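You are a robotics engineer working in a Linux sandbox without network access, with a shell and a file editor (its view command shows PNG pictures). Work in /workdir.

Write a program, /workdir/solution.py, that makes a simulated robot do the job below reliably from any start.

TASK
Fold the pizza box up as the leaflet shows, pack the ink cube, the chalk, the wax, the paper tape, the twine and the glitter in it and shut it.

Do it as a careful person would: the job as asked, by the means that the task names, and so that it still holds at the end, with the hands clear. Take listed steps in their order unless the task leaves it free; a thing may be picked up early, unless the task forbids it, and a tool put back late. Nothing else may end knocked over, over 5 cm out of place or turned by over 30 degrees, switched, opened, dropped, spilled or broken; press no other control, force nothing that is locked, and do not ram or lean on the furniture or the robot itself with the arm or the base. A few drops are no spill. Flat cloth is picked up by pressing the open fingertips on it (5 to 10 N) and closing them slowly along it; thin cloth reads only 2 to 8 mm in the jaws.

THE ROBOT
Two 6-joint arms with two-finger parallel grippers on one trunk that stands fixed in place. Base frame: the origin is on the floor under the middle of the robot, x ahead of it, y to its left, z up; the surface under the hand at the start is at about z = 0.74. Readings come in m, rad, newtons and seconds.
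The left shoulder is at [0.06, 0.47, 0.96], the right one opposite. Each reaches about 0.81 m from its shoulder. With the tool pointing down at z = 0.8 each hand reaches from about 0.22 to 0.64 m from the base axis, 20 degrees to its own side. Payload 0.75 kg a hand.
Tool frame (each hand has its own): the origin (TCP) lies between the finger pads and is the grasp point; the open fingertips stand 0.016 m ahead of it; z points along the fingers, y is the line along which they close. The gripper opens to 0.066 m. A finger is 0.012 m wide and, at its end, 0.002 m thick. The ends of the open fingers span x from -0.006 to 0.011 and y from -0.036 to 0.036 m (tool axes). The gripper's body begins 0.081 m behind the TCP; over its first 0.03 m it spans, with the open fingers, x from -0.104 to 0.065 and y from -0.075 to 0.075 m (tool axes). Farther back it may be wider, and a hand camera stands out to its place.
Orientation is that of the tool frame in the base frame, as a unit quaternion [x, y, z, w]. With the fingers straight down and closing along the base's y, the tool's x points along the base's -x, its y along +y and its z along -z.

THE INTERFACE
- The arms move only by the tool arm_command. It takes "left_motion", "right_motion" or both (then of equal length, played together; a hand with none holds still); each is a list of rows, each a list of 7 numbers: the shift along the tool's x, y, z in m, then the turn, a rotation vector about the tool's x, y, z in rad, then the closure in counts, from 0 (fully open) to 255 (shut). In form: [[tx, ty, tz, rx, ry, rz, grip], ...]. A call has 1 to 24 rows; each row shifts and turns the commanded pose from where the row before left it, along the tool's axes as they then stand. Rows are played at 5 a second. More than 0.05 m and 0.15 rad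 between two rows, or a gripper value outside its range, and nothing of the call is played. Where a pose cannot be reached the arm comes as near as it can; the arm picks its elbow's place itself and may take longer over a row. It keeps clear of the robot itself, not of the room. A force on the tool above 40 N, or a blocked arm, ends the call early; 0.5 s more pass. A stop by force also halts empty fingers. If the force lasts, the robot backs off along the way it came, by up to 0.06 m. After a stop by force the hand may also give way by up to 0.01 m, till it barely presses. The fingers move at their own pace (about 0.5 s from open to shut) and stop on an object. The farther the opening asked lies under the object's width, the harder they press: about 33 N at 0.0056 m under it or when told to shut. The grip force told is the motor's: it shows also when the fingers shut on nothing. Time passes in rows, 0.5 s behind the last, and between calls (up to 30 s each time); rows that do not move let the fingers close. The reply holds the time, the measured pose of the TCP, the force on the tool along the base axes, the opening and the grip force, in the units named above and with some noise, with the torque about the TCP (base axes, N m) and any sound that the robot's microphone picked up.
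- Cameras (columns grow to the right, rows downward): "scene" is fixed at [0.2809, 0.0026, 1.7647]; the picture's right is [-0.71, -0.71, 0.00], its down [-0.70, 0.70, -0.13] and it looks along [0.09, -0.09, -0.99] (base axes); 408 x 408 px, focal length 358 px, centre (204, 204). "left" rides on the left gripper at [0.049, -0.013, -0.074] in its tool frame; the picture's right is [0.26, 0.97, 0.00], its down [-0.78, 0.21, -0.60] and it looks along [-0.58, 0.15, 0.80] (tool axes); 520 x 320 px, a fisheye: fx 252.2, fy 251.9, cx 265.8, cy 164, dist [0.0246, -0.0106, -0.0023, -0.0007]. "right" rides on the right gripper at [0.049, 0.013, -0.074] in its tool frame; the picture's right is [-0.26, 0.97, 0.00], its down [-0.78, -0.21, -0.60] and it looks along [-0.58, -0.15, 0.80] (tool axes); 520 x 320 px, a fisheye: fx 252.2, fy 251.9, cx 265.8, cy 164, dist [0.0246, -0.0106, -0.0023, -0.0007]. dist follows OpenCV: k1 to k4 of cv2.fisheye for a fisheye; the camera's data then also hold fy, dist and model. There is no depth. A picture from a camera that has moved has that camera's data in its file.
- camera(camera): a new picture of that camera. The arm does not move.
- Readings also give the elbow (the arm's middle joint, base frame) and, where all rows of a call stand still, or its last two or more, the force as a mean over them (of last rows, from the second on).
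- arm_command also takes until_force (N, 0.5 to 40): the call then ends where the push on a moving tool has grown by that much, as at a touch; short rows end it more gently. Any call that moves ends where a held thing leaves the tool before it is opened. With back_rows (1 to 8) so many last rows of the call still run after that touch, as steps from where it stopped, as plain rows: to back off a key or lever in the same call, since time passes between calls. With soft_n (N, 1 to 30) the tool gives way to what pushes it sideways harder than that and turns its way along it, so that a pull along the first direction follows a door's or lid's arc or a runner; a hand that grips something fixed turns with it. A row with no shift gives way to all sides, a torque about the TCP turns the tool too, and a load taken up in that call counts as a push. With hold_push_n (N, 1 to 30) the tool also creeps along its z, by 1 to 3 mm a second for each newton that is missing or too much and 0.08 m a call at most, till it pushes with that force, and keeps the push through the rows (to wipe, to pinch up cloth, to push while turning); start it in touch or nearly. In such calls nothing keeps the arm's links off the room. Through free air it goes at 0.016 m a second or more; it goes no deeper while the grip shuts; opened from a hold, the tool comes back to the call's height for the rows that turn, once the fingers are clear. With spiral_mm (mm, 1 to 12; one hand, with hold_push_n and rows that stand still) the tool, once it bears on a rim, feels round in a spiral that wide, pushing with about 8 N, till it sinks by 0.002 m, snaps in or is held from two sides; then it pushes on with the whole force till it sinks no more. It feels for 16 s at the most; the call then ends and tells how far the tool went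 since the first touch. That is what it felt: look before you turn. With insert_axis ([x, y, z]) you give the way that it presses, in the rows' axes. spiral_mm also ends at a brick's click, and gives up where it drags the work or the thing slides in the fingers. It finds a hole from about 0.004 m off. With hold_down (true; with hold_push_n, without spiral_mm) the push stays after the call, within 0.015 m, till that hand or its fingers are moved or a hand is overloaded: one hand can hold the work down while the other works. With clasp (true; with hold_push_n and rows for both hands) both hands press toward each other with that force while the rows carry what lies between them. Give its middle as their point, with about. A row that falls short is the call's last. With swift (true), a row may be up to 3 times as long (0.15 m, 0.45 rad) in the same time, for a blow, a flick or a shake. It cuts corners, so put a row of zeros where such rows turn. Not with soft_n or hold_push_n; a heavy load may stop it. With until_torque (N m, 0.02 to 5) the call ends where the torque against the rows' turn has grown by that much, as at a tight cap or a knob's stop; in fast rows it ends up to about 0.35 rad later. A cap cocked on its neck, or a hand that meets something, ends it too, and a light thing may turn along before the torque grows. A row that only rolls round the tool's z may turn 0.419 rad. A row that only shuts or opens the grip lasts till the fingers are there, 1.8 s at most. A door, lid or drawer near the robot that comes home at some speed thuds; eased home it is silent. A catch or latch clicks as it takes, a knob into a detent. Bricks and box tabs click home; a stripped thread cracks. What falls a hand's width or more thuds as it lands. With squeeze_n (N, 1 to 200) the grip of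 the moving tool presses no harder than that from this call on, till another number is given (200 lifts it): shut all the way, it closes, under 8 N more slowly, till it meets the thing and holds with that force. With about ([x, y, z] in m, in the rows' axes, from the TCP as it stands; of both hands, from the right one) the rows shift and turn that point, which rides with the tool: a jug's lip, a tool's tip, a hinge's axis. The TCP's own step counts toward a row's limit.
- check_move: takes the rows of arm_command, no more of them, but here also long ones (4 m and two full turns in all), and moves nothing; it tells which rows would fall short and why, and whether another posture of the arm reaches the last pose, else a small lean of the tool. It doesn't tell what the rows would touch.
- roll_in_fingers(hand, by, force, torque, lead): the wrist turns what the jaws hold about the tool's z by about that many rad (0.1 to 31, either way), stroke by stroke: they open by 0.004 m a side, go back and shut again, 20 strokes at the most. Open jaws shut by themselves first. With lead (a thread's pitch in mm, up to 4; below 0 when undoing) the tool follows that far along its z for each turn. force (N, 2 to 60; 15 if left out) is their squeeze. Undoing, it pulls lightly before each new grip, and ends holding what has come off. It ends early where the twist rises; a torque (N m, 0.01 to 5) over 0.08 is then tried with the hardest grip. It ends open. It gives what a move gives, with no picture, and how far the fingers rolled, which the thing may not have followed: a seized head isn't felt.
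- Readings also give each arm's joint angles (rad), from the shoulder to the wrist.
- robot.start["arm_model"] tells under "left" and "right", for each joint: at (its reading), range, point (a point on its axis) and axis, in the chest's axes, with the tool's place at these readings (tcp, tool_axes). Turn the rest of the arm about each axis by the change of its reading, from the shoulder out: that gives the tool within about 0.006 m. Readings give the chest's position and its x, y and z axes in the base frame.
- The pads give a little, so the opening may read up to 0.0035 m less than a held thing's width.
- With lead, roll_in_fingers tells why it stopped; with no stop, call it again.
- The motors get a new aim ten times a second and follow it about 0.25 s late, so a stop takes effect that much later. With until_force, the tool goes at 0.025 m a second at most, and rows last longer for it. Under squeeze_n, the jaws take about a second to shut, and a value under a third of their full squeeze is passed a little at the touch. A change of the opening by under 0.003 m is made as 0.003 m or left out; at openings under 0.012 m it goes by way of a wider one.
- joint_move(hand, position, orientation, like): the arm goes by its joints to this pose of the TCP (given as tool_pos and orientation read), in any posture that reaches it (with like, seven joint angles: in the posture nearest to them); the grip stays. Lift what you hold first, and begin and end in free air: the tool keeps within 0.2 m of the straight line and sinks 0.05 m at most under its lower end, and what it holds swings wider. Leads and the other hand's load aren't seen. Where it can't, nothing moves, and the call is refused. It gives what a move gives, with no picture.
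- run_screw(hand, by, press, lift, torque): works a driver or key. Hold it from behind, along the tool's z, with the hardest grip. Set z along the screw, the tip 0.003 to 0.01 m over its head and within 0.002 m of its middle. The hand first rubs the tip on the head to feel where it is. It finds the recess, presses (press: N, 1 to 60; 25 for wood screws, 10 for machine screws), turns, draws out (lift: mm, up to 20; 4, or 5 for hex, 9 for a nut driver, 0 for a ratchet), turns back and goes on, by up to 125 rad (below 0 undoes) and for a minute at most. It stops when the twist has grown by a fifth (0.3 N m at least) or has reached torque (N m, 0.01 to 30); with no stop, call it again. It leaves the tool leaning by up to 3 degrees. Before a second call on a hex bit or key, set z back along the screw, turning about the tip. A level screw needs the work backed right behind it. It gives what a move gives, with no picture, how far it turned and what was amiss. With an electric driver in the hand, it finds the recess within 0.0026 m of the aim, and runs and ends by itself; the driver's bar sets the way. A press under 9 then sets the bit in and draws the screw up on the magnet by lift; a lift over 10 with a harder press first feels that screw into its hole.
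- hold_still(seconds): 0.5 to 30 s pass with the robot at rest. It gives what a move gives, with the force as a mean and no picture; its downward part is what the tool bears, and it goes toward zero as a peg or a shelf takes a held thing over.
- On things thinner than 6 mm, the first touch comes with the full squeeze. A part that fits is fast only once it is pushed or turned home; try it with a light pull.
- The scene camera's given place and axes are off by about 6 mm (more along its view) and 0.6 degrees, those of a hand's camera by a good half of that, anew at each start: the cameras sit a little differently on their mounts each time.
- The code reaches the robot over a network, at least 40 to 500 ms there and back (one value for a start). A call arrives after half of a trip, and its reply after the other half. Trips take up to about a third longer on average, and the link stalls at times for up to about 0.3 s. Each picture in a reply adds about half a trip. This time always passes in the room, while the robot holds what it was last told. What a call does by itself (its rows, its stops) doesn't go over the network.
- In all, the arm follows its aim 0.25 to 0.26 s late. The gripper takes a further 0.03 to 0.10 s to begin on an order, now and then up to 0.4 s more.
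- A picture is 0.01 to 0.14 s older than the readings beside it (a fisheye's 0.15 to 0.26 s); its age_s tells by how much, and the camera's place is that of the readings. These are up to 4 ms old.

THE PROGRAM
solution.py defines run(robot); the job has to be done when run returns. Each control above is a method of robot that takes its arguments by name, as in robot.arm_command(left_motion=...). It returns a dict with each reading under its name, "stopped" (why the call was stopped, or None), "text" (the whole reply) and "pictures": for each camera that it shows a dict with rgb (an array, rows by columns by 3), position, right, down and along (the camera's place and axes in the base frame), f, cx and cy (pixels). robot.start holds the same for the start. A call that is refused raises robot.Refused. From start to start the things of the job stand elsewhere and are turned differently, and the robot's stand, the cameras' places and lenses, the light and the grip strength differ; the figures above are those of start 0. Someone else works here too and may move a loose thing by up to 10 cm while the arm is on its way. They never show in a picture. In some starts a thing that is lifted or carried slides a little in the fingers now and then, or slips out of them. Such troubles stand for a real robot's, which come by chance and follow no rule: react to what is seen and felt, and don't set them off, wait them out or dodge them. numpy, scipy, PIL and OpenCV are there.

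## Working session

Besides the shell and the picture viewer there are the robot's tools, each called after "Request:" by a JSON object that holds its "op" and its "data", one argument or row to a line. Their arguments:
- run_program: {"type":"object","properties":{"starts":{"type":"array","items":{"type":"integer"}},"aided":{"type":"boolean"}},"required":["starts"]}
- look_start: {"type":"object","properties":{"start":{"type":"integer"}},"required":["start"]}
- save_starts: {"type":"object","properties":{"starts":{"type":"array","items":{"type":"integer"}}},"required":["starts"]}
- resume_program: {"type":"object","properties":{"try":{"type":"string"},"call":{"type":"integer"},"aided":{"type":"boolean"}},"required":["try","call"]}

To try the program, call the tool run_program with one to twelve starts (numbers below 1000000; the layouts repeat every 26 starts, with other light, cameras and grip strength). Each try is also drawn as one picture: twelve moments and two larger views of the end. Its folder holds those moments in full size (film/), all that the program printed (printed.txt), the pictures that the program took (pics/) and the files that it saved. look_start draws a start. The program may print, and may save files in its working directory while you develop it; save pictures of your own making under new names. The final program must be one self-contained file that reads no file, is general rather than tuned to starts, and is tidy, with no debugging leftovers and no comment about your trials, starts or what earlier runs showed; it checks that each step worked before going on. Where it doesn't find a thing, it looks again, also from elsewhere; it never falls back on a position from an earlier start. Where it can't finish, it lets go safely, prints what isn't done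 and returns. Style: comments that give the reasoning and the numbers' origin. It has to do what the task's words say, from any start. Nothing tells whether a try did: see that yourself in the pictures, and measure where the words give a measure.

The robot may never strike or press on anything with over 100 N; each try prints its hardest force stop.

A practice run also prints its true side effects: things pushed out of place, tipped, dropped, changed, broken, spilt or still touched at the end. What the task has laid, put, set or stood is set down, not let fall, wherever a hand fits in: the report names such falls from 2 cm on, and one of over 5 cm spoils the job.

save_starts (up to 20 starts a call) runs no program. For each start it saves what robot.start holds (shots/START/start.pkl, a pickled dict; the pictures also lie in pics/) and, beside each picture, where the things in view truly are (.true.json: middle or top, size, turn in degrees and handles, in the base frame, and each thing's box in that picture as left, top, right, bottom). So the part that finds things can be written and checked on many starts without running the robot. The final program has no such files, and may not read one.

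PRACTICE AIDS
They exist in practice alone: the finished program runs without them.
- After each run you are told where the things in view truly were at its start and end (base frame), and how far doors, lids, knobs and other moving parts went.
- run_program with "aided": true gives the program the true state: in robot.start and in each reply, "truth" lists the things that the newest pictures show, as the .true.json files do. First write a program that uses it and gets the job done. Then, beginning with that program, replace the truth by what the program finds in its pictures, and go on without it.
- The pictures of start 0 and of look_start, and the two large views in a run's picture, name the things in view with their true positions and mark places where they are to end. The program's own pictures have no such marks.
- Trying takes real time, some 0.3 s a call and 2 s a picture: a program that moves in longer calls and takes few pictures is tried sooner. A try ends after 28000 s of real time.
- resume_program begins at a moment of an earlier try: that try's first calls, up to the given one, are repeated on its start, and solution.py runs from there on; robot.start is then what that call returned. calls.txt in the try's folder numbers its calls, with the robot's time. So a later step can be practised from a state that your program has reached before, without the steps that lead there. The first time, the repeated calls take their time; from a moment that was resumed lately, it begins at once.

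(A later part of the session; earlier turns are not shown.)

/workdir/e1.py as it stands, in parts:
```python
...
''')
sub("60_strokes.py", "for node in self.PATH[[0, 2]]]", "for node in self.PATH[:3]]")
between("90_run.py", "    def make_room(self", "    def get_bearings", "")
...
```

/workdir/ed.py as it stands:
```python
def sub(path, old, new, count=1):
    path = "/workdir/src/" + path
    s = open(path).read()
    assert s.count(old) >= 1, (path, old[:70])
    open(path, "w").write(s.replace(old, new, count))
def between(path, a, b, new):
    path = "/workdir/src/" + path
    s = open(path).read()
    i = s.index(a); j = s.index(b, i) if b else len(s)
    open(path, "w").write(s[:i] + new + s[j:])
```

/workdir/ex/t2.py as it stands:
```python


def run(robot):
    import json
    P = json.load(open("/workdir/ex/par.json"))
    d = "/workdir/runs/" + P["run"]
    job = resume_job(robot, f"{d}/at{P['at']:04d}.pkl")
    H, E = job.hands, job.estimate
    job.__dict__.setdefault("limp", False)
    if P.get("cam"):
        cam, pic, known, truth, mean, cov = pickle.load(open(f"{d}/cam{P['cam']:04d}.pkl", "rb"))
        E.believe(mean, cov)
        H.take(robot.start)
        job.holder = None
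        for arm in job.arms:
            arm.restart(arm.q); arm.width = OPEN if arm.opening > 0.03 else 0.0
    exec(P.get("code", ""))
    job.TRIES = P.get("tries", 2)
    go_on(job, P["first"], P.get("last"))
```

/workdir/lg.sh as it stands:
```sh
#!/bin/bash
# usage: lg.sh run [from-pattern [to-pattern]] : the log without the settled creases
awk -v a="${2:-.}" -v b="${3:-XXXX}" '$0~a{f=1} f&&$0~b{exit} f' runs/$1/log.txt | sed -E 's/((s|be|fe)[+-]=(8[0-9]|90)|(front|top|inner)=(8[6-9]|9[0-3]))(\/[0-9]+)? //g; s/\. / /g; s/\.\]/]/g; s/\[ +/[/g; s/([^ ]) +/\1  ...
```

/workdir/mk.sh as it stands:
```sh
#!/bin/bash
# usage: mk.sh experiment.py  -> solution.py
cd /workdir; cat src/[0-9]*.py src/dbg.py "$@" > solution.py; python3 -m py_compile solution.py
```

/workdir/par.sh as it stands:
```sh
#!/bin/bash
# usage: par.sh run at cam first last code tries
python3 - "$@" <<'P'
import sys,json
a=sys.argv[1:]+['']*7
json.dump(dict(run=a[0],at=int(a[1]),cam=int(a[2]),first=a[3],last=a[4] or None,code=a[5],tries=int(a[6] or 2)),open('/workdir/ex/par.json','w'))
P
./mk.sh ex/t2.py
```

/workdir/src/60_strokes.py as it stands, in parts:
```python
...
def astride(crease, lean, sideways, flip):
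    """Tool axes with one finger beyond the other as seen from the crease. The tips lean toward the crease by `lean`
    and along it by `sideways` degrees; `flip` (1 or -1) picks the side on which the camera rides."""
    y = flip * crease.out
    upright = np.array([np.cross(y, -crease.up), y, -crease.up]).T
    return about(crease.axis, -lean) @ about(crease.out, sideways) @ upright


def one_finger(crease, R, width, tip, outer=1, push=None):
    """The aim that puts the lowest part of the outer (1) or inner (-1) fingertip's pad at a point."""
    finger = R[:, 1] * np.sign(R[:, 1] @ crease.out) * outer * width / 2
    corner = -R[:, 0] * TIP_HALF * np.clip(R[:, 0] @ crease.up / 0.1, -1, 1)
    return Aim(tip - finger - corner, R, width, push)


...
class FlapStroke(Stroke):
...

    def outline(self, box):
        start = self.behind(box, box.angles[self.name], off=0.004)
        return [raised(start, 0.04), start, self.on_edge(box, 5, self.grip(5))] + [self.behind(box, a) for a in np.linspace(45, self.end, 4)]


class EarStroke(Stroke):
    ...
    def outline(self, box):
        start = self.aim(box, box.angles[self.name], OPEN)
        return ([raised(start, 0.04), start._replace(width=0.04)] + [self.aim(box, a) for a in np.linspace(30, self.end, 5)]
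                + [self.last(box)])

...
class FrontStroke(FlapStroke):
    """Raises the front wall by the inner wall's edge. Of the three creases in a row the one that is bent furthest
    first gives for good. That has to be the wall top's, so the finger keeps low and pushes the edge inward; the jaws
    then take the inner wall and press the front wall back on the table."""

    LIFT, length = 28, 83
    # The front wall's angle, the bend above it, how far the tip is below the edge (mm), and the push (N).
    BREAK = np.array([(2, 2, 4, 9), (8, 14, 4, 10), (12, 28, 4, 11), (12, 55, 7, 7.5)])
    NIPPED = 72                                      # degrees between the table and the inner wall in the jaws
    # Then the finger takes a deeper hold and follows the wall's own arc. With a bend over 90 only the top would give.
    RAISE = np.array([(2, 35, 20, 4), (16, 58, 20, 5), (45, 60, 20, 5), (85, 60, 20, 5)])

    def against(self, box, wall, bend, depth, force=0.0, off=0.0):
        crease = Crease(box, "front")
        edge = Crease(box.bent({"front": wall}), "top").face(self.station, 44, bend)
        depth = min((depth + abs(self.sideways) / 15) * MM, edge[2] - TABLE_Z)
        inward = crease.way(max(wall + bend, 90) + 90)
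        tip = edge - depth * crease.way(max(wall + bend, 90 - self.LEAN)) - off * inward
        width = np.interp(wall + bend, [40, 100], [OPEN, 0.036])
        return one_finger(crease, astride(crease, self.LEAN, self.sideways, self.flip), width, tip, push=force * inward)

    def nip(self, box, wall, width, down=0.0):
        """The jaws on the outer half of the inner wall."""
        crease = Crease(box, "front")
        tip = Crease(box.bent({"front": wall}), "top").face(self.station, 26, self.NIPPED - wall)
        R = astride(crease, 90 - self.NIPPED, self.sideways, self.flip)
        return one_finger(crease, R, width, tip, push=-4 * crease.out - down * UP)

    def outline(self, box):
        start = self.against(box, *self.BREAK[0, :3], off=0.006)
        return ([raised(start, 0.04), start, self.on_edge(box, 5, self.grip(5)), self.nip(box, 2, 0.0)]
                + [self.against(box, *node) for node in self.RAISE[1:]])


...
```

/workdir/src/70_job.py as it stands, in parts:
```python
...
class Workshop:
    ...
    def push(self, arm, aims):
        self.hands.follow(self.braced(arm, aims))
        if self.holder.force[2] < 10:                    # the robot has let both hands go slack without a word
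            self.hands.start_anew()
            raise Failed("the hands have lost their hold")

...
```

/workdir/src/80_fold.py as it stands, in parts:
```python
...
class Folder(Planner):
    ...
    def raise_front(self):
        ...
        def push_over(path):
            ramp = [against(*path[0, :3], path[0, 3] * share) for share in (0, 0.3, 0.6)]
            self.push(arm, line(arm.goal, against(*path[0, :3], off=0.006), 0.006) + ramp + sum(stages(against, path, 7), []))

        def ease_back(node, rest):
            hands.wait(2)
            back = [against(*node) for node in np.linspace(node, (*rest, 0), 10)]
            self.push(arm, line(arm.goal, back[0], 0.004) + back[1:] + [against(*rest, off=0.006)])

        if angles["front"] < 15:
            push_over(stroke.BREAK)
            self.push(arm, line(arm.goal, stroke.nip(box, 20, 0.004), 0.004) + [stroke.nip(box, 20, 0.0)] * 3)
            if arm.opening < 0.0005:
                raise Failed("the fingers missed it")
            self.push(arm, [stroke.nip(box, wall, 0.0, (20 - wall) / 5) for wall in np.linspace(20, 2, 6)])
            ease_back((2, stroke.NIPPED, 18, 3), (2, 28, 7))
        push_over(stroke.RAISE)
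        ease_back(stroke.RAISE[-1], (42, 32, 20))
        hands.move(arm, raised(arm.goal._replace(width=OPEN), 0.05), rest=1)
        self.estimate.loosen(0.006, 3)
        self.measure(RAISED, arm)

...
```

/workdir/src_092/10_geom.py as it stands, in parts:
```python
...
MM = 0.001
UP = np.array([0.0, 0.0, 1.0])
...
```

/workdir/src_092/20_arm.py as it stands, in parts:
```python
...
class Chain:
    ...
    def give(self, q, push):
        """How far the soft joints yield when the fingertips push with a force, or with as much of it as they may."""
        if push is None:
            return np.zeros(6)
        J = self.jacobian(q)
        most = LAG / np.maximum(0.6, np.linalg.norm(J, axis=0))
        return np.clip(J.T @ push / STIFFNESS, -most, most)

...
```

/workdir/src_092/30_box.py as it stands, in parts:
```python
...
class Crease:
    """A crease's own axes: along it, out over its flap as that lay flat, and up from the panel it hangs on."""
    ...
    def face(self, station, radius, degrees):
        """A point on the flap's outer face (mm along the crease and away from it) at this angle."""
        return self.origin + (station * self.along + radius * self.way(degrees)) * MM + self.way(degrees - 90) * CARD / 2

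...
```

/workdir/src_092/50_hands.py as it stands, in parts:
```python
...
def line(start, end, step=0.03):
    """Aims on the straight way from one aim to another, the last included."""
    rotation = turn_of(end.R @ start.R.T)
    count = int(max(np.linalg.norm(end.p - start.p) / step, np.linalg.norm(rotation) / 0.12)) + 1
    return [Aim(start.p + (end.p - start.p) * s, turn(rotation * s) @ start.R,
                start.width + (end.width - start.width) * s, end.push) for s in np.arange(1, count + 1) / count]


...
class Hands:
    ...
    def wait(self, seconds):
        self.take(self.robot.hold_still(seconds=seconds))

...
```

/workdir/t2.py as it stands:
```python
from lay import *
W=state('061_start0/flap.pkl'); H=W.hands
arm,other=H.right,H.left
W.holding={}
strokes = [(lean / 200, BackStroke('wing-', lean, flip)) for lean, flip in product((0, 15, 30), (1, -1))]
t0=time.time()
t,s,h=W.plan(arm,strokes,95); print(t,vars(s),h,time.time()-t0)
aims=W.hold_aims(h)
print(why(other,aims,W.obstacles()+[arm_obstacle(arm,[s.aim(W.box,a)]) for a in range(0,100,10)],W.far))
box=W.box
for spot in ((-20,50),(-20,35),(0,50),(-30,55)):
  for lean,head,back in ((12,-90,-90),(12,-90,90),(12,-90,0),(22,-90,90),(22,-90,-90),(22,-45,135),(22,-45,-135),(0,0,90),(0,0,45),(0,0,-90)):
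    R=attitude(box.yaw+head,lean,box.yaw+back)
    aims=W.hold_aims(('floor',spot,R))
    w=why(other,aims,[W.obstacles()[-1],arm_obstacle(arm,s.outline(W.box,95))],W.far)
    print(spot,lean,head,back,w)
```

```bash
cd /workdir; cat ed.py; sed -n 1,60p src/25_hull.py; cat src/dbg.py | sed -n 1,207p
```

```text
def sub(path, old, new, count=1):
    path = "/workdir/src/" + path
    s = open(path).read()
    assert s.count(old) >= 1, (path, old[:70])
    open(path, "w").write(s.replace(old, new, count))
def between(path, a, b, new):
    path = "/workdir/src/" + path
    s = open(path).read()
    i = s.index(a); j = s.index(b, i) if b else len(s)
    open(path, "w").write(s[:i] + new + s[j:])


# ---------------------------------------------------------------- room

# The gripper's outline (mm; h is the height behind the fingertips), felt out with check_move at the base plate.
FINGER_H = np.array([0.0, 16, 36, 56, 66, 90]) * MM
FINGER_THICK = np.array([2.0, 8.5, 16.5, 24, 25.5, 28.5]) * MM
FINGER_FRONT = np.array([5.2, 8.5, 11.5, 17.5, 24.5, 28.5]) * MM
FINGER_BACK = np.array([5.2, 10.5, 18, 25.5, 29, 30]) * MM
# Rail, motor and wrist, hand camera, and the block on the tool's back: lowest and highest corner (x, y, h).
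BODY = np.array([[(-32, -75, 92), (32, 75, 130)], [(-36, -36, 100), (36, 36, 250)],
                 [(25, -28, 88), (62, 28, 135)], [(-119, -26, 110), (-30, 26, 175)]]) * MM
BODY_POINTS = np.vstack([block(low, high, 0.035) for low, high in BODY])
FOREARM = 0.04
# The base plate overhangs the table; the robot refuses to come nearer to it than this.
PLATE_X, PLATE_Z = 0.176, 0.837
PLATE_EDGE = np.array([(PLATE_X, y, PLATE_Z) for y in np.arange(-0.5, 0.5, 0.008)])
FLIP = np.array([1, 1, -1])


@lru_cache(maxsize=200)
def finger_points(width, height=FINGER_H[-1], count=10):
    """Points on the fingers' edges up to this height behind their tips (tool axes, from the middle of the tips)."""
    h = np.linspace(0, height, count)
    xs = (np.interp(h, FINGER_H, FINGER_FRONT), -np.interp(h, FINGER_H, FINGER_BACK))
    ys = (width / 2 + 0 * h, width / 2 + np.interp(h, FINGER_H, FINGER_THICK))
    return np.vstack([np.c_[x, side * y, -h] for x, y, side in product(xs, ys, (1, -1))])


def hand_points(aim):
    return aim.p + np.vstack([finger_points(aim.width), BODY_POINTS * FLIP]) @ aim.R.T


def arm_points(arm, aims):
    """Points on the hand and the forearm at these aims."""
    joints = arm.chain.links(arm.solve(aims)[0])[2]
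    ring = np.vstack([np.eye(3), -np.eye(3)]) * FOREARM
    forearm = [j[4] + (j[2] - j[4]) * s + ring for j in joints for s in np.linspace(0, 0.6, 6)]
    return np.vstack([hand_points(aim) for aim in aims] + forearm)


def hand_gap(aim, points):
    """About how far the nearest of the points stays from the hand; below 0 inside it."""
    local = (points - aim.p) @ aim.R * FLIP
    x, y, h = local.T
    local = local[(np.abs(x + 0.03) < 0.125) & (np.abs(y) < 0.11) & (np.abs(h - 0.125) < 0.16)].T
    if not local.size:
        return 0.035
    x, y, h = local[0], np.abs(local[1]) - aim.width / 2, local[2]
    finger = np.max([x - np.interp(h, FINGER_H, FINGER_FRONT), -x - np.interp(h, FINGER_H, FINGER_BACK),
                     -y, y - np.interp(h, FINGER_H, FINGER_THICK), -h, h - FINGER_H[-1]], 0)
    body = np.maximum(BODY[:, 0, :, None] - local, local - BODY[:, 1, :, None]).max(1)
    return min(finger.min(), body.min(), 0.035)


NO_ROOM = 3.0


def tight(share):
    """The cost of having only this share of the room that is wanted: up to 1, and beyond all limits with none."""


# ---- development helpers
import pickle, time, sys, types, traceback
np.set_printoptions(precision=1, suppress=True, linewidth=200)
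TN = {"right side": "side-", "left side": "side+", "right back ear": "back ear-", "left back ear": "back ear+",
      "right front ear": "front ear-", "left front ear": "front ear+", "right lid wing": "wing-", "left lid wing": "wing+",
      "back wall": "back", "front wall": "front", "wall top": "top", "inner wall": "inner", "lid": "lid", "lid flap": "flap"}
short = lambda k: k.replace("front ear", "fe").replace("back ear", "be").replace("side", "s").replace("wing", "w")
LOGF = None


def log(*a):
    global LOGF
    if LOGF is None:
        LOGF = open("log.txt", "a")
    print(*a, file=LOGF, flush=True)


def truth_of(reply):
    out = {}
    for t in reply.get("truth") or []:
        n = t["name"]
        if n == "pizza box":
            out["box"] = (*t["centre"], wrap(t["yaw"] + 90), t["tilt"])
        elif n.startswith("pizza box ") and "now" in t:
            out[TN.get(n[10:], n[10:])] = t["now"]
        elif n in [x.name for x in THINGS]:
            out[n] = (*t["centre"], t["yaw"], t.get("tilt", 0))
    return out


def draw(view, box, tg=None, sc=2):
    im = cv2.resize(view.picture["rgb"][..., ::-1], None, fx=sc, fy=sc, interpolation=cv2.INTER_CUBIC)
    for n in NAMES:
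        uv = view.project(box.on(n, RINGS[n]))
        cv2.polylines(im, [np.round(np.clip((uv + 0.5) * sc - 0.5, -4000, 4000) * 8).astype("i4")], True, (255, 128, 0), 1, cv2.LINE_AA, 3)
    if tg is not None:
        for u in tg:
            cv2.circle(im, tuple(np.round((u + 0.5) * sc - 0.5).astype(int)), 1, (0, 200, 0), -1)
    return im


class Counting:
    def __init__(self, robot):
        self._r, self.n, self.start, self.Refused, self.truth = robot, 0, robot.start, robot.Refused, {}
        self.known, self.job, self.t = {}, None, 0

    def __getattr__(self, name):
        def call(**kw):
            try:
                r = getattr(self._r, name)(**kw)
            except self.Refused as e:
                log("   !! refused after call", self.n, name, str(e)[:200]); raise
            self.n += 1
            self.t = r.get("t", self.t)
            self.truth = truth_of(r); self.known.update(self.truth)
            if name == "camera" and self.job is not None:
                E = self.job.estimate
                pickle.dump((kw["camera"], r["pictures"][kw["camera"]], dict(self.known), dict(self.truth), E.mean.copy(), E.cov.astype("f8")), open(f"cam{self.n:04d}.pkl", "wb"))
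            if r.get("stopped"):
                log("   !! call", self.n, name, "stopped:", r["stopped"][:150])
            if r.get("heard"):
                log("   !! call", self.n, "heard", r["heard"])
            for l in r["text"].split("\n"):
                if name != "camera" and l and not l.startswith(("left_", "right_", "t:", "chest", "left joints", "right joints", "stops so far", "stopped", "heard", "truth")):
                    log("   !! call", self.n, "text:", l[:250])
            if VERBOSE and name == "arm_command" and self.job is not None:
                PENDING.append(self.n)
            return r
        return call


VERBOSE, PENDING = True, []


def register():
    m = types.ModuleType("devsol")
    for k, v in list(globals().items()):
        if isinstance(v, type) and v.__module__ in ("<run_path>", "__main__", "solution", "devsol", "lay", "builtins", __name__):
            v.__module__ = "devsol"
            setattr(m, k, v)
    sys.modules["devsol"] = m


def save_state(name, job):
    register()
    keep, job.hands.robot = job.hands.robot, None
    pickle.dump((keep.n, job), open(name + ".pkl", "wb"))
    job.hands.robot = keep


def load_state(path, robot):
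    register()
    robot.n, job = pickle.load(open(path, "rb"))
    job.hands.robot, robot.job = robot, job
    job.__dict__.setdefault("pressure", HOLD); job.__dict__.setdefault("tried", Counter()); job.__dict__.setdefault("casts", {"left": [], "right": [], "scene": []})
    if "things" in job.__dict__:
        old, job.loose, job.stowed = job.__dict__.pop("things"), {}, {}
        for k, v in old.items(): job.note(k, v)
    return job


def tstr(W, both=False):
    t = W.hands.robot.truth
    f = (lambda k: f"{short(k)}={round(t[k])}/{round(W.box.angles[k])}") if both else (lambda k: f"{short(k)}={round(t[k])}")
    return " ".join(f(k) for k in CREASES if k in t and (abs(t[k]) > 1.5 or both and abs(W.box.angles[k]) > 2))


def err(W):
    t = W.hands.robot.truth.get("box")
    return np.r_[(W.box.origin - t[:3])[:2] * 1000, W.box.yaw - t[3]] if t else "?"


def _wrap(cls, name, after=None, before=None):
    old = getattr(cls, name)
    def new(self, *a, **k):
        if before: before(self, *a, **k)
        t0 = time.process_time()
        out = old(self, *a, **k)
        if after: after(self, out, time.process_time() - t0, *a, **k)
        return out
    setattr(cls, name, new)


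def _n(W): return f"[{W.hands.robot.n}]"
def _pose(b): return np.r_[b.origin[:2] * 1000, b.yaw].round()


def instrument():
    def fit(E, out, dt, camera, *a, **k): E.last = f"{out[3]:.2f}"
    _wrap(Estimate, "fit", fit)
    _wrap(Workshop, "look", lambda W, out, dt, arm, sought=None, **k: log(_n(W), "look", arm.name[0], list(sought[0]) if sought else "", out, W.estimate.last, "err", err(W), tstr(W, True), f"{dt:.1f}s"))
    _wrap(Workshop, "watch", lambda W, out, dt, *a: out and log(_n(W), "watch: MOVED", _pose(W.box), err(W)))
    def survey(W, out, dt, *a):
        t = W.hands.robot.truth
        log(_n(W), "survey", _pose(W.box), W.estimate.last, err(W), "boards", len(W.boards), "leaflet", W.leaflet and np.round(np.array(W.leaflet)[:, :2] * 1000).tolist(),
            " ".join(f"{k.name[:5]}:{s.score:.2f}" + (f"/{np.linalg.norm(s.foot[:2] - t[k.name][:2]) * 1000:.0f}" if k.name in t else "") for k, s in W.things.items()), f"{dt:.1f}s")
    _wrap(Workshop, "survey", survey)
    _wrap(Planner, "slide", None, lambda W, s: log(_n(W), "slide", _pose(W.box), "by", s.move * [1000, 1000, 1], "bow", s.bow))
    def arranged(W, plan, dt, strokes, **k):
        s = plan.stroke
        log(_n(W), f"plan {s.name} {s.arm.name} {plan.total:.2f} st={s.station} sw={s.sideways} flip={s.flip} up={getattr(s, 'upright', '')} end={s.end:.0f}", _pose(plan.box),
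            [plan.box.local(h[-1].p).round() for h in plan.helps], f"{dt:.1f}s")
    _wrap(Planner, "arrange", arranged)
    _wrap(Folder, "lift_edge", lambda W, out, dt, s: log(_n(W), "lifted", round(out[0]), "LOST" * int(out[1]), tstr(W)))
    def sight(W, out, dt, view, colours, thing, near, radius):
        t, s = W.hands.robot.truth.get(thing.name), W.things[thing]
        log(_n(W), "sight", thing.name, out, f"{s.score:.2f}", (s.foot * 1000).round(), round(s.yaw), "local", W.box.local(s.foot).round(), "err", t and ((s.foot[:2] - t[:2]) * 1000).round(), t and round(t[3]), t and t[4])
    _wrap(Packer, "sight", sight)
    _wrap(Packer, "plan_errand", lambda W, out, dt, thing: log(_n(W), "errand none") if not (e := out[1]) else log(_n(W), "errand %.2f" % out[0], e.arm.name, e.slot, "via", len(e.via), "lean", round(np.degrees(np.arccos(-e.grasp.R[2, 2]))), "jaws", round(bearing(e.grasp.R[:, 1])), "->", round(bearing(e.place.R[:, 1]) - W.box.yaw), f"{dt:.1f}s"))

    def followed(H, out, dt, paths, *a, **k):
        W = H.robot.job
        if W is None or min(arm.goal.p[2] for arm in paths) > TABLE_Z + 0.11 and not sys._getframe(2).f_code.co_name.endswith("lid"): return
        f = sys._getframe(2)
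        while f.f_code.co_name in ("move", "push", "rub", "new", "press"): f = f.f_back
        log("     ", _n(W), f.f_code.co_name, *[f"{arm.name[0]} {W.box.local(arm.now.p).round()} lag {((arm.now.p - arm.goal.p) @ W.box.axes * 1000).round()} F {arm.force.round()} o {arm.opening * 1000:.0f}" for arm in paths], "|", tstr(W), err(W))
    _wrap(Hands, "follow", followed)
    def begin(W, step):
        log(f"== {_n(W)} t={W.hands.robot.t:.0f} cpu={time.process_time():.0f} {step.what}")
        save_state(f"at{W.hands.robot.n:04d}", W)
    _wrap(Job, "carry_out", None, begin)
    _wrap(Workshop, "withdraw", None, lambda W: log(_n(W), "WITHDRAW", "".join(traceback.format_exception(sys.last_exc)[-3:]) if getattr(sys, "last_exc", None) else ""))
    global print
    import builtins
    def print(*a, **k):
        if "file" not in k: log("PRINT", *a)
        builtins.print(*a, **k)


def start_job(robot):
    instrument()
    robot = Counting(robot)
    job = robot.job = Job(robot)
    return job


def resume_job(robot, path):
    instrument()
    return load_state(path, Counting(robot))


def go_on(job, first, last=None):
    """Carry out the steps from the one whose words hold `first`, up to and with the one that holds `last`."""
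    steps = job.steps(job.arms)
    names = [s.what for s in steps]
    i = [k for k, n in enumerate(names) if first in n][0]
    j = [k for k, n in enumerate(names) if last in n][-1] if last else len(names)
    for s in steps[i:j + 1]:
        if not job.carry_out(s):
            print("gave up:", s.what); return False
    return True


_run = run


def run(robot):
    instrument()
    robot = Counting(robot)
    init = Job.__init__
    def new(self, r):
        init(self, r); robot.job = self
    Job.__init__ = new
    _run(robot)
    log("END", robot.n, robot.t, time.process_time())
```

```bash
cd /workdir; python3 - <<'E'
from ed import *
between("60_strokes.py", '    """Raises the front wall by the inner wall\'s edge.', '    def against(', '''    """Raises the front wall by the inner wall's edge. Of the three creases in a row the one that is bent furthest
    first gives for good. That has to be the wall top's, so the finger keeps low and pushes the edge inward; the idle
    fingertip then presses the front wall back on the table."""

    LIFT, length = 28, 83
    # The front wall's angle, the bend above it, how far the tip is below the edge (mm), and the push (N).
    BREAK = np.array([(2, 2, 4, 9), (8, 14, 4, 10), (12, 28, 4, 11), (12, 55, 7, 7.5)])
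    # Then the finger takes a deeper hold and follows the wall's own arc. With a bend over 90 only the top would give.
    RAISE = np.array([(2, 35, 20, 4), (16, 58, 20, 5), (45, 60, 20, 5), (85, 60, 20, 5)])

''')
between("60_strokes.py", '    def nip(', '    def outline(', '''    def pinning(self, box, height, down=0.0):
        """The outer pad against the edge, and the inner fingertip so many mm over the middle of the front wall."""
        crease = Crease(box, "front")
        R = astride(crease, self.LEAN, self.sideways, self.flip)
        tip = crease.face(self.station, 24, 0) + height * MM * UP
        return one_finger(crease, R, 0.024, tip, outer=-1, push=-4 * crease.out - down * UP)

''')
sub("60_strokes.py", "self.nip(box, 2, 0.0)]", "self.pinning(box, 4)]")
between("80_fold.py", '''            self.push(arm, line(arm.goal, stroke.nip(box, 20''', '''        push_over(stroke.RAISE)''', '''            pins = [stroke.pinning(box, *node) for node in np.linspace((40, 0), (5, 12), 10)]
            self.push(arm, line(arm.goal, pins[0], 0.004) + pins[1:])
            hands.wait(2)
            self.push(arm, pins[::-2][:3] + line(pins[5], against(2, 28, 12, off=0.006), 0.004))
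''')
E
sed -n '/def raise_front/,/def roll_front/p' src/80_fold.py; grep -n "def face" -A8 src/30_box.py; grep -n "class Crease" -A30 src/30_box.py
```

```text
    def raise_front(self):
        stroke = self.get_ready(FrontStroke.options(self.arms, "front", 88, (0, -15, 15))).stroke
        hands, arm, angles = self.hands, stroke.arm, self.box.angles
        if angles["front"] + angles["top"] < 20:
            lifted, lost = self.lift_edge(stroke)
            if lifted < 17 and not lost:                 # the edge gets away when the wall top's crease gives
                raise Failed("its edge does not come up")
            self.estimate.expect({"front": 1, "top": 15}, 4)
            self.look(arm)
        box = self.box
        against = partial(stroke.against, box)

        def push_over(path):
            ramp = [against(*path[0, :3], path[0, 3] * share) for share in (0, 0.3, 0.6)]
            self.push(arm, line(arm.goal, against(*path[0, :3], off=0.006), 0.006) + ramp + sum(stages(against, path, 7), []))

        def ease_back(node, rest):
            hands.wait(2)
            back = [against(*node) for node in np.linspace(node, (*rest, 0), 10)]
            self.push(arm, line(arm.goal, back[0], 0.004) + back[1:] + [against(*rest, off=0.006)])

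        if angles["front"] < 15:
            push_over(stroke.BREAK)
            pins = [stroke.pinning(box, *node) for node in np.linspace((40, 0), (5, 12), 10)]
            self.push(arm, line(arm.goal, pins[0], 0.004) + pins[1:])
            hands.wait(2)
            self.push(arm, pins[::-2][:3] + line(pins[5], against(2, 28, 12, off=0.006), 0.004))
        push_over(stroke.RAISE)
        ease_back(stroke.RAISE[-1], (42, 32, 20))
        hands.move(arm, raised(arm.goal._replace(width=OPEN), 0.05), rest=1)
        self.estimate.loosen(0.006, 3)
        self.measure(RAISED, arm)

    def roll_front(self):
183:    def face(self, station, radius, degrees):
184-        """A point on the flap's outer face (mm along the crease and away from it) at this angle."""
185-        return self.origin + (station * self.along + radius * self.way(degrees)) * MM + self.way(degrees - 90) * CARD / 2
186-
187-    def angle(self, point):
188-        """The flap's angle when its outer face passes through the point."""
189-        u, v = (point - self.origin) @ self.out, (point - self.origin) @ self.up
190-        return wrap(np.degrees(np.arctan2(v, u) + np.arcsin(min(1, CARD / 2 / np.hypot(u, v)))) - 90) + 90
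170:class Crease:
171-    """A crease's own axes: along it, out over its flap as that lay flat, and up from the panel it hangs on."""
172-
173-    def __init__(self, box, name):
174-        parent, point, axis, _ = PANELS[name]
175-        frame = box.turns[NAMES.index(parent)]
176-        self.origin = box.on(parent, np.array([*point, 0]) * MM)
177-        self.axis, self.along, self.up = frame @ [*axis, 0], frame @ np.abs([*axis, 0]), frame[:, 2]
178-        self.out = np.cross(self.up, self.axis)
179-
180-    def way(self, degrees):
181-        return np.cos(np.radians(degrees)) * self.out + np.sin(np.radians(degrees)) * self.up
182-
183-    def face(self, station, radius, degrees):
184-        """A point on the flap's outer face (mm along the crease and away from it) at this angle."""
185-        return self.origin + (station * self.along + radius * self.way(degrees)) * MM + self.way(degrees - 90) * CARD / 2
186-
187-    def angle(self, point):
188-        """The flap's angle when its outer face passes through the point."""
189-        u, v = (point - self.origin) @ self.out, (point - self.origin) @ self.up
190-        return wrap(np.degrees(np.arctan2(v, u) + np.arcsin(min(1, CARD / 2 / np.hypot(u, v)))) - 90) + 90
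```

```bash
cd /workdir; ./par.sh 093_start41 186 0 "raise the front" "raise the front" "" 1
```

```text
(no output)
```

Request:
{"op": "resume_program", "data": {
  "try": "093_start41",
  "call": 186,
  "aided": true
}}

```text
start 41: the program ran to its end; ended at 528 s after 48 calls; force stops 0; side effects: kit box is still touched; picture: runs/095_start41/film.png
truly, at the start (base frame, m): pizza box middle [0.378, -0.116, 0.741], turned -109.0 degrees; ink cube middle [0.296, 0.113, 0.757], turned -100.0 degrees; pizza box inside top [0.38, -0.117, 0.743], turned -109.0 degrees; chalk middle [0.371, 0.106, 0.757], turned -95.0 degrees; wax middle [0.446, 0.099, 0.757], turned -90.0 degrees; paper tape middle [0.352, -0.314, 0.757], turned -128.0 degrees; twine middle [0.415, -0.355, 0.757], turned -123.0 degrees; glitter middle [0.478, -0.396, 0.757], turned -118.0 degrees; first narrow board middle [0.371, 0.106, 0.744], turned -95.0 degrees; pizza box left front ear middle [0.328, 0.014, 0.741], turned to 0.0 degrees (shut 90.0, open 0.0); pizza box left side middle [0.413, -0.016, 0.741], turned to 0.0 degrees (shut 90.0, open 0.0); pizza box front wall middle [0.294, -0.087, 0.741], turned to -0.0 degrees (shut 90.0, open 0.0); pizza box wall top middle [0.273, -0.079, 0.741], turned to -0.0 degrees (shut 90.0, open 0.0); second narrow board middle [0.415, -0.355, 0.744], turned -123.0 degrees; pizza box inner wall middle [0.252, -0.072, 0.741], turned to 0.0 degrees (shut 90.0, open 0.0); pizza box right side middle [0.343, -0.216, 0.741], turned to 0.0 degrees (shut 90.0, open 0.0)
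truly, at the end (base frame, m): pizza box middle [0.365, -0.132, 0.741], turned -117.0 degrees; pizza box inside top [0.367, -0.132, 0.743], turned -117.0 degrees; chalk middle [0.371, 0.106, 0.757], turned -95.0 degrees; wax middle [0.446, 0.099, 0.757], turned -90.0 degrees; paper tape middle [0.352, -0.314, 0.757], turned -128.0 degrees; twine middle [0.415, -0.355, 0.757], turned -123.0 degrees; glitter middle [0.478, -0.396, 0.757], turned -118.0 degrees; pizza box back wall middle [0.444, -0.173, 0.741], turned to 0.2 degrees (shut 90.0, open 0.0); pizza box inner wall middle [0.277, -0.086, 0.797], turned to 1.5 degrees (shut 90.0, open 0.0); pizza box left back ear middle [0.456, -0.104, 0.763], turned to 84.8 degrees (shut 90.0, open 0.0); pizza box right back ear middle [0.395, -0.223, 0.764], turned to 84.1 degrees (shut 90.0, open 0.0); pizza box wall top middle [0.281, -0.088, 0.775], turned to 29.3 degrees (shut 90.0, open 0.0); pizza box left side middle [0.406, -0.053, 0.761], turned to 82.8 degrees (shut 90.0, open 0.0); pizza box front wall middle [0.293, -0.094, 0.756], turned to 49.5 degrees (shut 90.0, open 0.0); pizza box right side middle [0.324, -0.211, 0.761], turned to 81.4 degrees (shut 90.0, open 0.0); pizza box left front ear middle [0.335, -0.043, 0.764], turned to 84.9 degrees (shut 90.0, open 0.0)
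truly, parts that move: pizza box left front ear turns from 90 (shut) to 0 (open) degrees: 0 at the start, 0 to 99.1 on the way, 84.9 at the end; pizza box left side turns from 90 (shut) to 0 (open) degrees: 0 at the start, 0 to 83.9 on the way, 82.8 at the end; pizza box front wall turns from 90 (shut) to 0 (open) degrees: -0 at the start, -0 to 91.4 on the way, 49.5 at the end; pizza box wall top turns from 90 (shut) to 0 (open) degrees: -0 at the start, -0 to 56.4 on the way, 29.3 at the end; pizza box inner wall turns from 90 (shut) to 0 (open) degrees: 0 at the start, 0 to 14.3 on the way, 1.5 at the end; pizza box right side turns from 90 (shut) to 0 (open) degrees: 0 at the start, 0 to 82.8 on the way, 81.4 at the end; pizza box right back ear turns from 90 (shut) to 0 (open) degrees: 84.2 at the start, 84.1 to 84.2 on the way, 84.1 at the end; pizza box left back ear turns from 90 (shut) to 0 (open) degrees: 84.9 at the start, 84.8 to 84.9 on the way, 84.8 at the end
```

```bash
cd /workdir; ./lg.sh 095_start41 | tail -14
```

```text
 [218] lift_edge l [-111 12 37] lag [1 2 2] F [-11 9 -5] o 66 r [45 17 7] lag [1 0 -0] F [2 -7 23] o 0 | front=8 top=15 inner=14 [-0.8 5.2 0.1]
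 [219] lift_edge l [-107 12 43] lag [3 2 5] F [-10 6 -4] o 66 r [45 17 7] lag [1 0 -0] F [4 -6 24] o 0 | front=10 top=20 inner=14 [-0.8 5.2 0.1]
 [220] lift_edge l [-104 12 47] lag [3 2 3] F [-7 3 -5] o 66 r [45 17 7] lag [0 0 -0] F [3 -5 24] o 0 | front=13 top=23 inner=14 [-0.8 5.2 0.1]
 [221] lift_edge l [-122 10 20] lag [0 -1 -1] F [7 -13 -7] o 66 r [45 17 7] lag [0 0 -0] F [1 0 26] o 0 | top=10 [-0.8 5.2 0.1]
 [222] lift_edge l [-126 10 45] lag [-2 -1 -1] F [6 -10 -8] o 66 | top=10 [-0.8 5.2 0.1]
[222] lifted 29 top=10 be-=84
[223] look l True 0.98 err [-0.4 4.6 0.2] top=10/11 0.2s
 [225] push_over l [-91 13 51] lag [8 3 5] F [-12 14 4] o 54 r [44 17 7] lag [0 0 -0] F [2 -4 26] o 0 | front=21 top=41 inner=14 [-0.4 4.6 0.2]
 [226] raise_front l [-108 13 4] lag [-3 2 -2] F [-10 20 23] o 25 r [44 17 7] lag [1 0 -0] F [7 0 22] o 0 | top=56 inner=11 [-0.4 4.6 0.2]
 [228] raise_front l [-120 9 15] lag [-2 -2 -0] F [7 -13 -7] o 66 r [44 17 7] lag [0 0 -0] F [3 0 24] o 0 | front=7 top=29 [-0.4 4.6 0.2]
 [230] push_over l [-36 14 57] lag [1 3 -2] F [-11 16 6] o 37 r [44 17 7] lag [0 0 -0] F [1 -1 24] o 0 | top=48 inner=5 fe+=97 [-0.4 4.6 0.2]
 [232] ease_back l [-93 9 53] lag [-2 -2 0] F [8 -16 -6] o 49 r [44 17 7] lag [0 0 -0] F [2 0 25] o 0 | front=50 top=29 [-0.4 4.6 0.2]
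 [233] raise_front l [-94 9 104] lag [-3 -2 1] F [-0 0 -7] o 66 | front=50 top=29 [-0.4 4.6 0.2]
[234] look l ['front', 'top', 'inner'] True 0.91 err [-0.3 5 0.1] front=50/52 top=29/26 0.5s
```

```bash
cd /workdir; for r in 093_start26 093_start44 093_start38; do echo $r; ./lg.sh $r "roll the front" "wing" | grep -E "rock|latch|heard|PRINT|stopped" | cut -c1-170 | head -40; done
```

```text
093_start26
 [233] rock l [-58 50 16] lag [3 -1 2] F [-8 8 2] o 37 | top=46 inner=94 [-3.9 -2 -0.3]
 [234] rock l [-59 50 16] lag [3 -1 2] F [-6 7 3] o 34 | top=25 inner=114 [-3.9 -2 -0.3]
 [235] rock l [-61 50 12] lag [-3 -1 -2] F [8 -11 -8] o 24 | top=35 inner=124 [-3.9 -2 -0.3]
 [236] rock l [-64 50 13] lag [-2 -1 -3] F [6 -9 -0] o 14 | top=47 inner=124 [-3.9 -2 -0.3]
 [237] rock l [-66 50 13] lag [-0 -1 -3] F [11 -13 -4] o 9 | top=56 inner=122 [-3.9 -2 -0.3]
 [238] rock l [-66 50 13] lag [1 -1 -3] F [13 -18 -8] o 8 | top=58 inner=121 [-3.9 -2 -0.3]
 [239] rock l [-65 50 13] lag [0 -1 -4] F [10 -15 -13] o 8 | top=58 inner=121 [-3.9 -2 -0.3]
 [241] rock l [-65 50 13] lag [-1 -1 -4] F [-0 0 -4] o 9 | top=58 inner=120 [-3.9 -2 -0.3]
 [246] latch r [-48 -25 42] lag [-2 1 -0] F [-3 -7 8] o 0 | top=60 inner=120 [-4.9 -2 -0.3]
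 [247] latch r [-48 -25 41] lag [-0 -0 -0] F [-2 0 10] o 0 | top=60 inner=119 [-4.9 -2 -0.3]
 [248] latch r [-48 -25 41] lag [0 -0 -1] F [-2 3 14] o 0 | top=60 inner=119 [-4.9 -2 -0.3]
 [249] latch r [-48 -25 41] lag [0 -0 -1] F [-2 3 19] o 0 | top=61 inner=119 [-4.9 -2 -0.3]
 [250] latch r [-48 -25 41] lag [0 -0 -1] F [-2 3 22] o 0 | top=62 inner=118 [-4.9 -2 -0.3]
 [251] latch r [-48 -26 40] lag [0 -1 -2] F [-2 2 26] o 0 | top=67 inner=113 [-3.9 -2 -1.3]
 [252] latch r [-48 -27 39] lag [1 -2 -3] F [-2 1 28] o 0 | top=74 inner=107 [-3.9 -2 -1.3]
 !! call 253 heard click, click
 [253] latch r [-47 -27 38] lag [1 -2 -4] F [-2 5 33] o 0 | top=80 inner=101 [-3.9 -2 -1.3]
 [254] latch l [-66 49 14] lag [-1 -2 -3] F [-3 4 -1] o 20 | top=83 inner=96 [-3.9 -1 -1.3]
 [255] latch r [-46 -27 38] lag [2 -2 -4] F [-2 1 26] o 0 | top=85 inner=95 [-3.9 -1 -1.3]
 [256] latch r [-66 -49 92] lag [-0 1 -0] F [4 9 -7] o 0 | top=84 inner=95 [-3.9 -1 -1.3]
093_start44
 [283] rock l [-58 49 18] lag [3 -1 3] F [-9 11 3] o 36 | top=62 [0.5 -0.4 -0.7]
 [284] rock l [-66 48 19] lag [-4 -2 5] F [-0 3 10] o 12 | top=68 inner=112 [-0.5 0.6 -0.7]
 [285] rock l [-65 48 20] lag [4 -2 2] F [14 -21 -7] o 10 | top=60 inner=119 [-0.5 0.6 -0.7]
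 [286] rock l [-65 48 20] lag [4 -2 2] F [13 -19 -7] o 9 | top=60 inner=120 [-0.5 0.6 -0.7]
 [287] rock l [-64 48 20] lag [3 -2 2] F [14 -19 -8] o 8 | top=60 inner=120 [-0.5 0.6 -0.7]
 [288] rock l [-64 48 20] lag [2 -2 2] F [12 -18 -7] o 8 | top=60 inner=120 [-0.5 0.6 -0.7]
 [289] rock l [-64 48 20] lag [2 -2 2] F [11 -17 -6] o 8 | top=59 inner=120 [-0.5 0.6 -0.7]
 [291] rock l [-64 48 20] lag [1 -2 2] F [-3 4 4] o 8 | top=60 inner=120 [-0.5 0.6 -0.7]
 [297] latch r [-47 -14 41] lag [-0 -3 -1] F [-3 -7 8] o 0 | top=61 inner=119 [-1.5 1.6 -0.7]
 [298] latch r [-47 -14 41] lag [0 -0 -0] F [3 8 7] o 0 | top=61 inner=119 [-1.5 1.6 -0.7]
 [299] latch r [-47 -15 41] lag [0 -1 -0] F [2 8 10] o 0 | top=61 inner=118 [-1.5 1.6 -0.7]
 [300] latch r [-47 -15 41] lag [0 -1 -0] F [1 6 16] o 0 | top=61 inner=118 [-1.5 1.6 -0.7]
 [301] latch r [-47 -15 40] lag [0 -1 -1] F [1 10 22] o 0 | top=61 inner=118 [-1.5 1.6 -0.7]
 [302] latch r [-47 -15 40] lag [0 -2 -1] F [-0 6 25] o 0 | top=62 inner=118 [-1.5 1.6 -0.7]
 [303] latch r [-47 -16 40] lag [0 -2 -1] F [0 8 27] o 0 | top=63 inner=117 [-1.5 1.6 -0.7]
 [304] latch l [-62 49 19] lag [3 -0 1] F [-2 2 3] o 20 | top=75 [-1.5 3.6 -0.7]
 [305] latch r [-44 -17 39] lag [3 -3 -2] F [0 6 25] o 0 | top=76 [-1.5 3.6 -0.7]
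 [306] latch r [-64 -41 92] lag [1 -2 0] F [4 7 -8] o 0 | top=62 inner=96 [1.5 1.6 -1.7]
PRINT roll the front wall over and lock it: not as it should be yet
 !! call 346 arm_command stopped: stopped in row 4 (left hand): the force on the tool passed its limit at 40 N (the readings are from after the stop); the commanded pose 
PRINT roll the front wall over and lock it: stopped in row 4 (left hand): the force on the tool passed its limit at 40 N (the readings are from after the stop)
 !! call 383 arm_command stopped: stopped in row 5 (left hand): the held thing left the tool; the commanded pose is now the measured one
 [385] rock l [-68 48 13] lag [-7 -2 -3] F [-10 11 3] o 36 | front=68 top=34 inner=61 [-3.1 -2 -0.7]
 !! call 386 arm_command stopped: stopped in row 2 (right hand): the force on the tool passed its limit at 40 N (the readings are from after the stop); the commanded pose
PRINT roll the front wall over and lock it: stopped in row 2 (right hand): the force on the tool passed its limit at 40 N (the readings are from after the stop)
 [434] rock l [-56 51 17] lag [6 1 2] F [-0 1 3] o 35 | top=41 inner=102 [-1.2 -1.8 -0.1]
 [435] rock l [-64 49 17] lag [-3 -1 2] F [-10 14 7] o 12 | top=58 inner=121 [-2.2 -1.8 -0.1]
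 [436] rock l [-64 50 18] lag [5 -0 -0] F [16 -22 -13] o 10 | top=58 inner=121 [-2.2 -1.8 -0.1]
 [437] rock l [-63 51 18] lag [5 0 -1] F [14 -22 -12] o 9 | top=59 inner=120 [-1.2 -2.8 -0.1]
 [438] rock l [-63 51 18] lag [4 1 -0] F [14 -19 -10] o 8 | top=59 inner=120 [-1.2 -2.8 0.9]
 [439] rock l [-63 51 18] lag [4 1 -1] F [12 -20 -10] o 8 | top=59 inner=120 [-1.2 -2.8 0.9]
 [440] rock l [-63 51 18] lag [3 1 -1] F [13 -17 -8] o 8 | top=59 inner=120 [-1.2 -2.8 0.9]
 [442] rock l [-63 51 18] lag [2 1 -1] F [-4 7 1] o 9 | top=59 inner=120 [-1.2 -2.8 0.9]
 [447] latch r [-45 -47 41] lag [-0 -1 -1] F [-4 -6 9] o 0 | top=60 inner=119 [-2.2 -2.8 0.9]
 [448] latch r [-45 -47 41] lag [0 0 -0] F [-1 1 14] o 0 | top=60 inner=119 [-2.2 -2.8 -0.1]
 [449] latch r [-45 -47 40] lag [0 -0 -0] F [-2 2 16] o 0 | top=61 inner=118 [-2.2 -2.8 -0.1]
 [450] latch r [-45 -47 40] lag [0 -0 -1] F [-2 2 20] o 0 | top=64 inner=115 [-2.2 -2.8 -0.1]
 [451] latch r [-45 -47 40] lag [0 -0 -1] F [1 3 24] o 0 | top=66 inner=114 [-2.2 -2.8 -0.1]
 [452] latch r [-45 -47 39] lag [-0 -0 -2] F [-2 4 26] o 0 | top=71 inner=109 [-2.2 -1.8 -0.1]
 [453] latch r [-45 -47 39] lag [0 -1 -2] F [-0 6 32] o 0 | top=73 inner=107 [-2.2 -1.8 -0.1]
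093_start38
 [254] rock r [-60 -50 14] lag [2 -0 -0] F [-4 -4 3] o 36 | top=48 inner=96 [6.2 -4.2 -0.4]
 [255] rock r [-64 -51 15] lag [-3 -1 1] F [-11 -12 9] o 12 | top=57 inner=122 [3.2 -6.2 -1.4]
 [256] rock r [-63 -51 16] lag [6 -1 -1] F [15 14 -9] o 10 | top=58 inner=121 [3.2 -6.2 -1.4]
 [257] rock r [-63 -51 16] lag [5 -1 -1] F [15 12 -10] o 9 | top=58 inner=121 [4.2 -6.2 -1.4]
 [258] rock r [-63 -51 17] lag [5 -1 -1] F [14 13 -10] o 8 | top=58 inner=121 [4.2 -5.2 -1.4]
 [259] rock r [-63 -51 17] lag [4 -1 -1] F [14 13 -9] o 8 | top=58 inner=121 [4.2 -5.2 -1.4]
 [260] rock r [-63 -50 17] lag [3 -0 -1] F [14 11 -8] o 8 | top=58 inner=121 [4.2 -5.2 -1.4]
 [262] rock r [-63 -50 17] lag [1 -0 -1] F [-5 -6 1] o 9 | top=58 inner=120 [4.2 -5.2 -0.4]
 [266] latch l [-47 12 43] lag [-2 -1 1] F [-2 1 9] o 0 | top=60 inner=119 [4.2 -6.2 -0.4]
 [267] latch l [-47 12 42] lag [0 0 -0] F [1 -9 10] o 0 | top=60 inner=119 [4.2 -6.2 -0.4]
 [268] latch l [-46 12 42] lag [1 0 -1] F [-1 -1 16] o 0 | top=60 inner=119 [4.2 -6.2 -0.4]
 [269] latch l [-46 12 42] lag [1 0 -1] F [-1 -1 21] o 0 | top=61 inner=118 [4.2 -6.2 -0.4]
 [270] latch l [-46 12 41] lag [2 0 -1] F [-0 -2 27] o 0 | top=65 inner=115 [4.2 -6.2 -0.4]
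 [271] latch l [-45 12 40] lag [2 0 -2] F [-1 -7 28] o 0 | top=76 inner=105 [4.2 -7.2 -0.4]
 !! call 272 heard click, click
 [272] latch l [-45 12 40] lag [2 1 -3] F [-0 -3 30] o 0 | top=80 inner=101 [4.2 -7.2 -0.4]
 [273] latch r [-63 -48 17] lag [2 2 -1] F [-4 -5 1] o 20 | top=84 inner=95 [4.2 -7.2 -0.4]
 [274] latch l [-44 13 39] lag [3 1 -4] F [-0 -1 25] o 0 | inner=94 [4.2 -7.2 -0.4]
 [275] latch l [-65 38 91] lag [-1 1 -2] F [3 -12 -8] o 0 | top=85 inner=94 [4.2 -7.2 -0.4]
```

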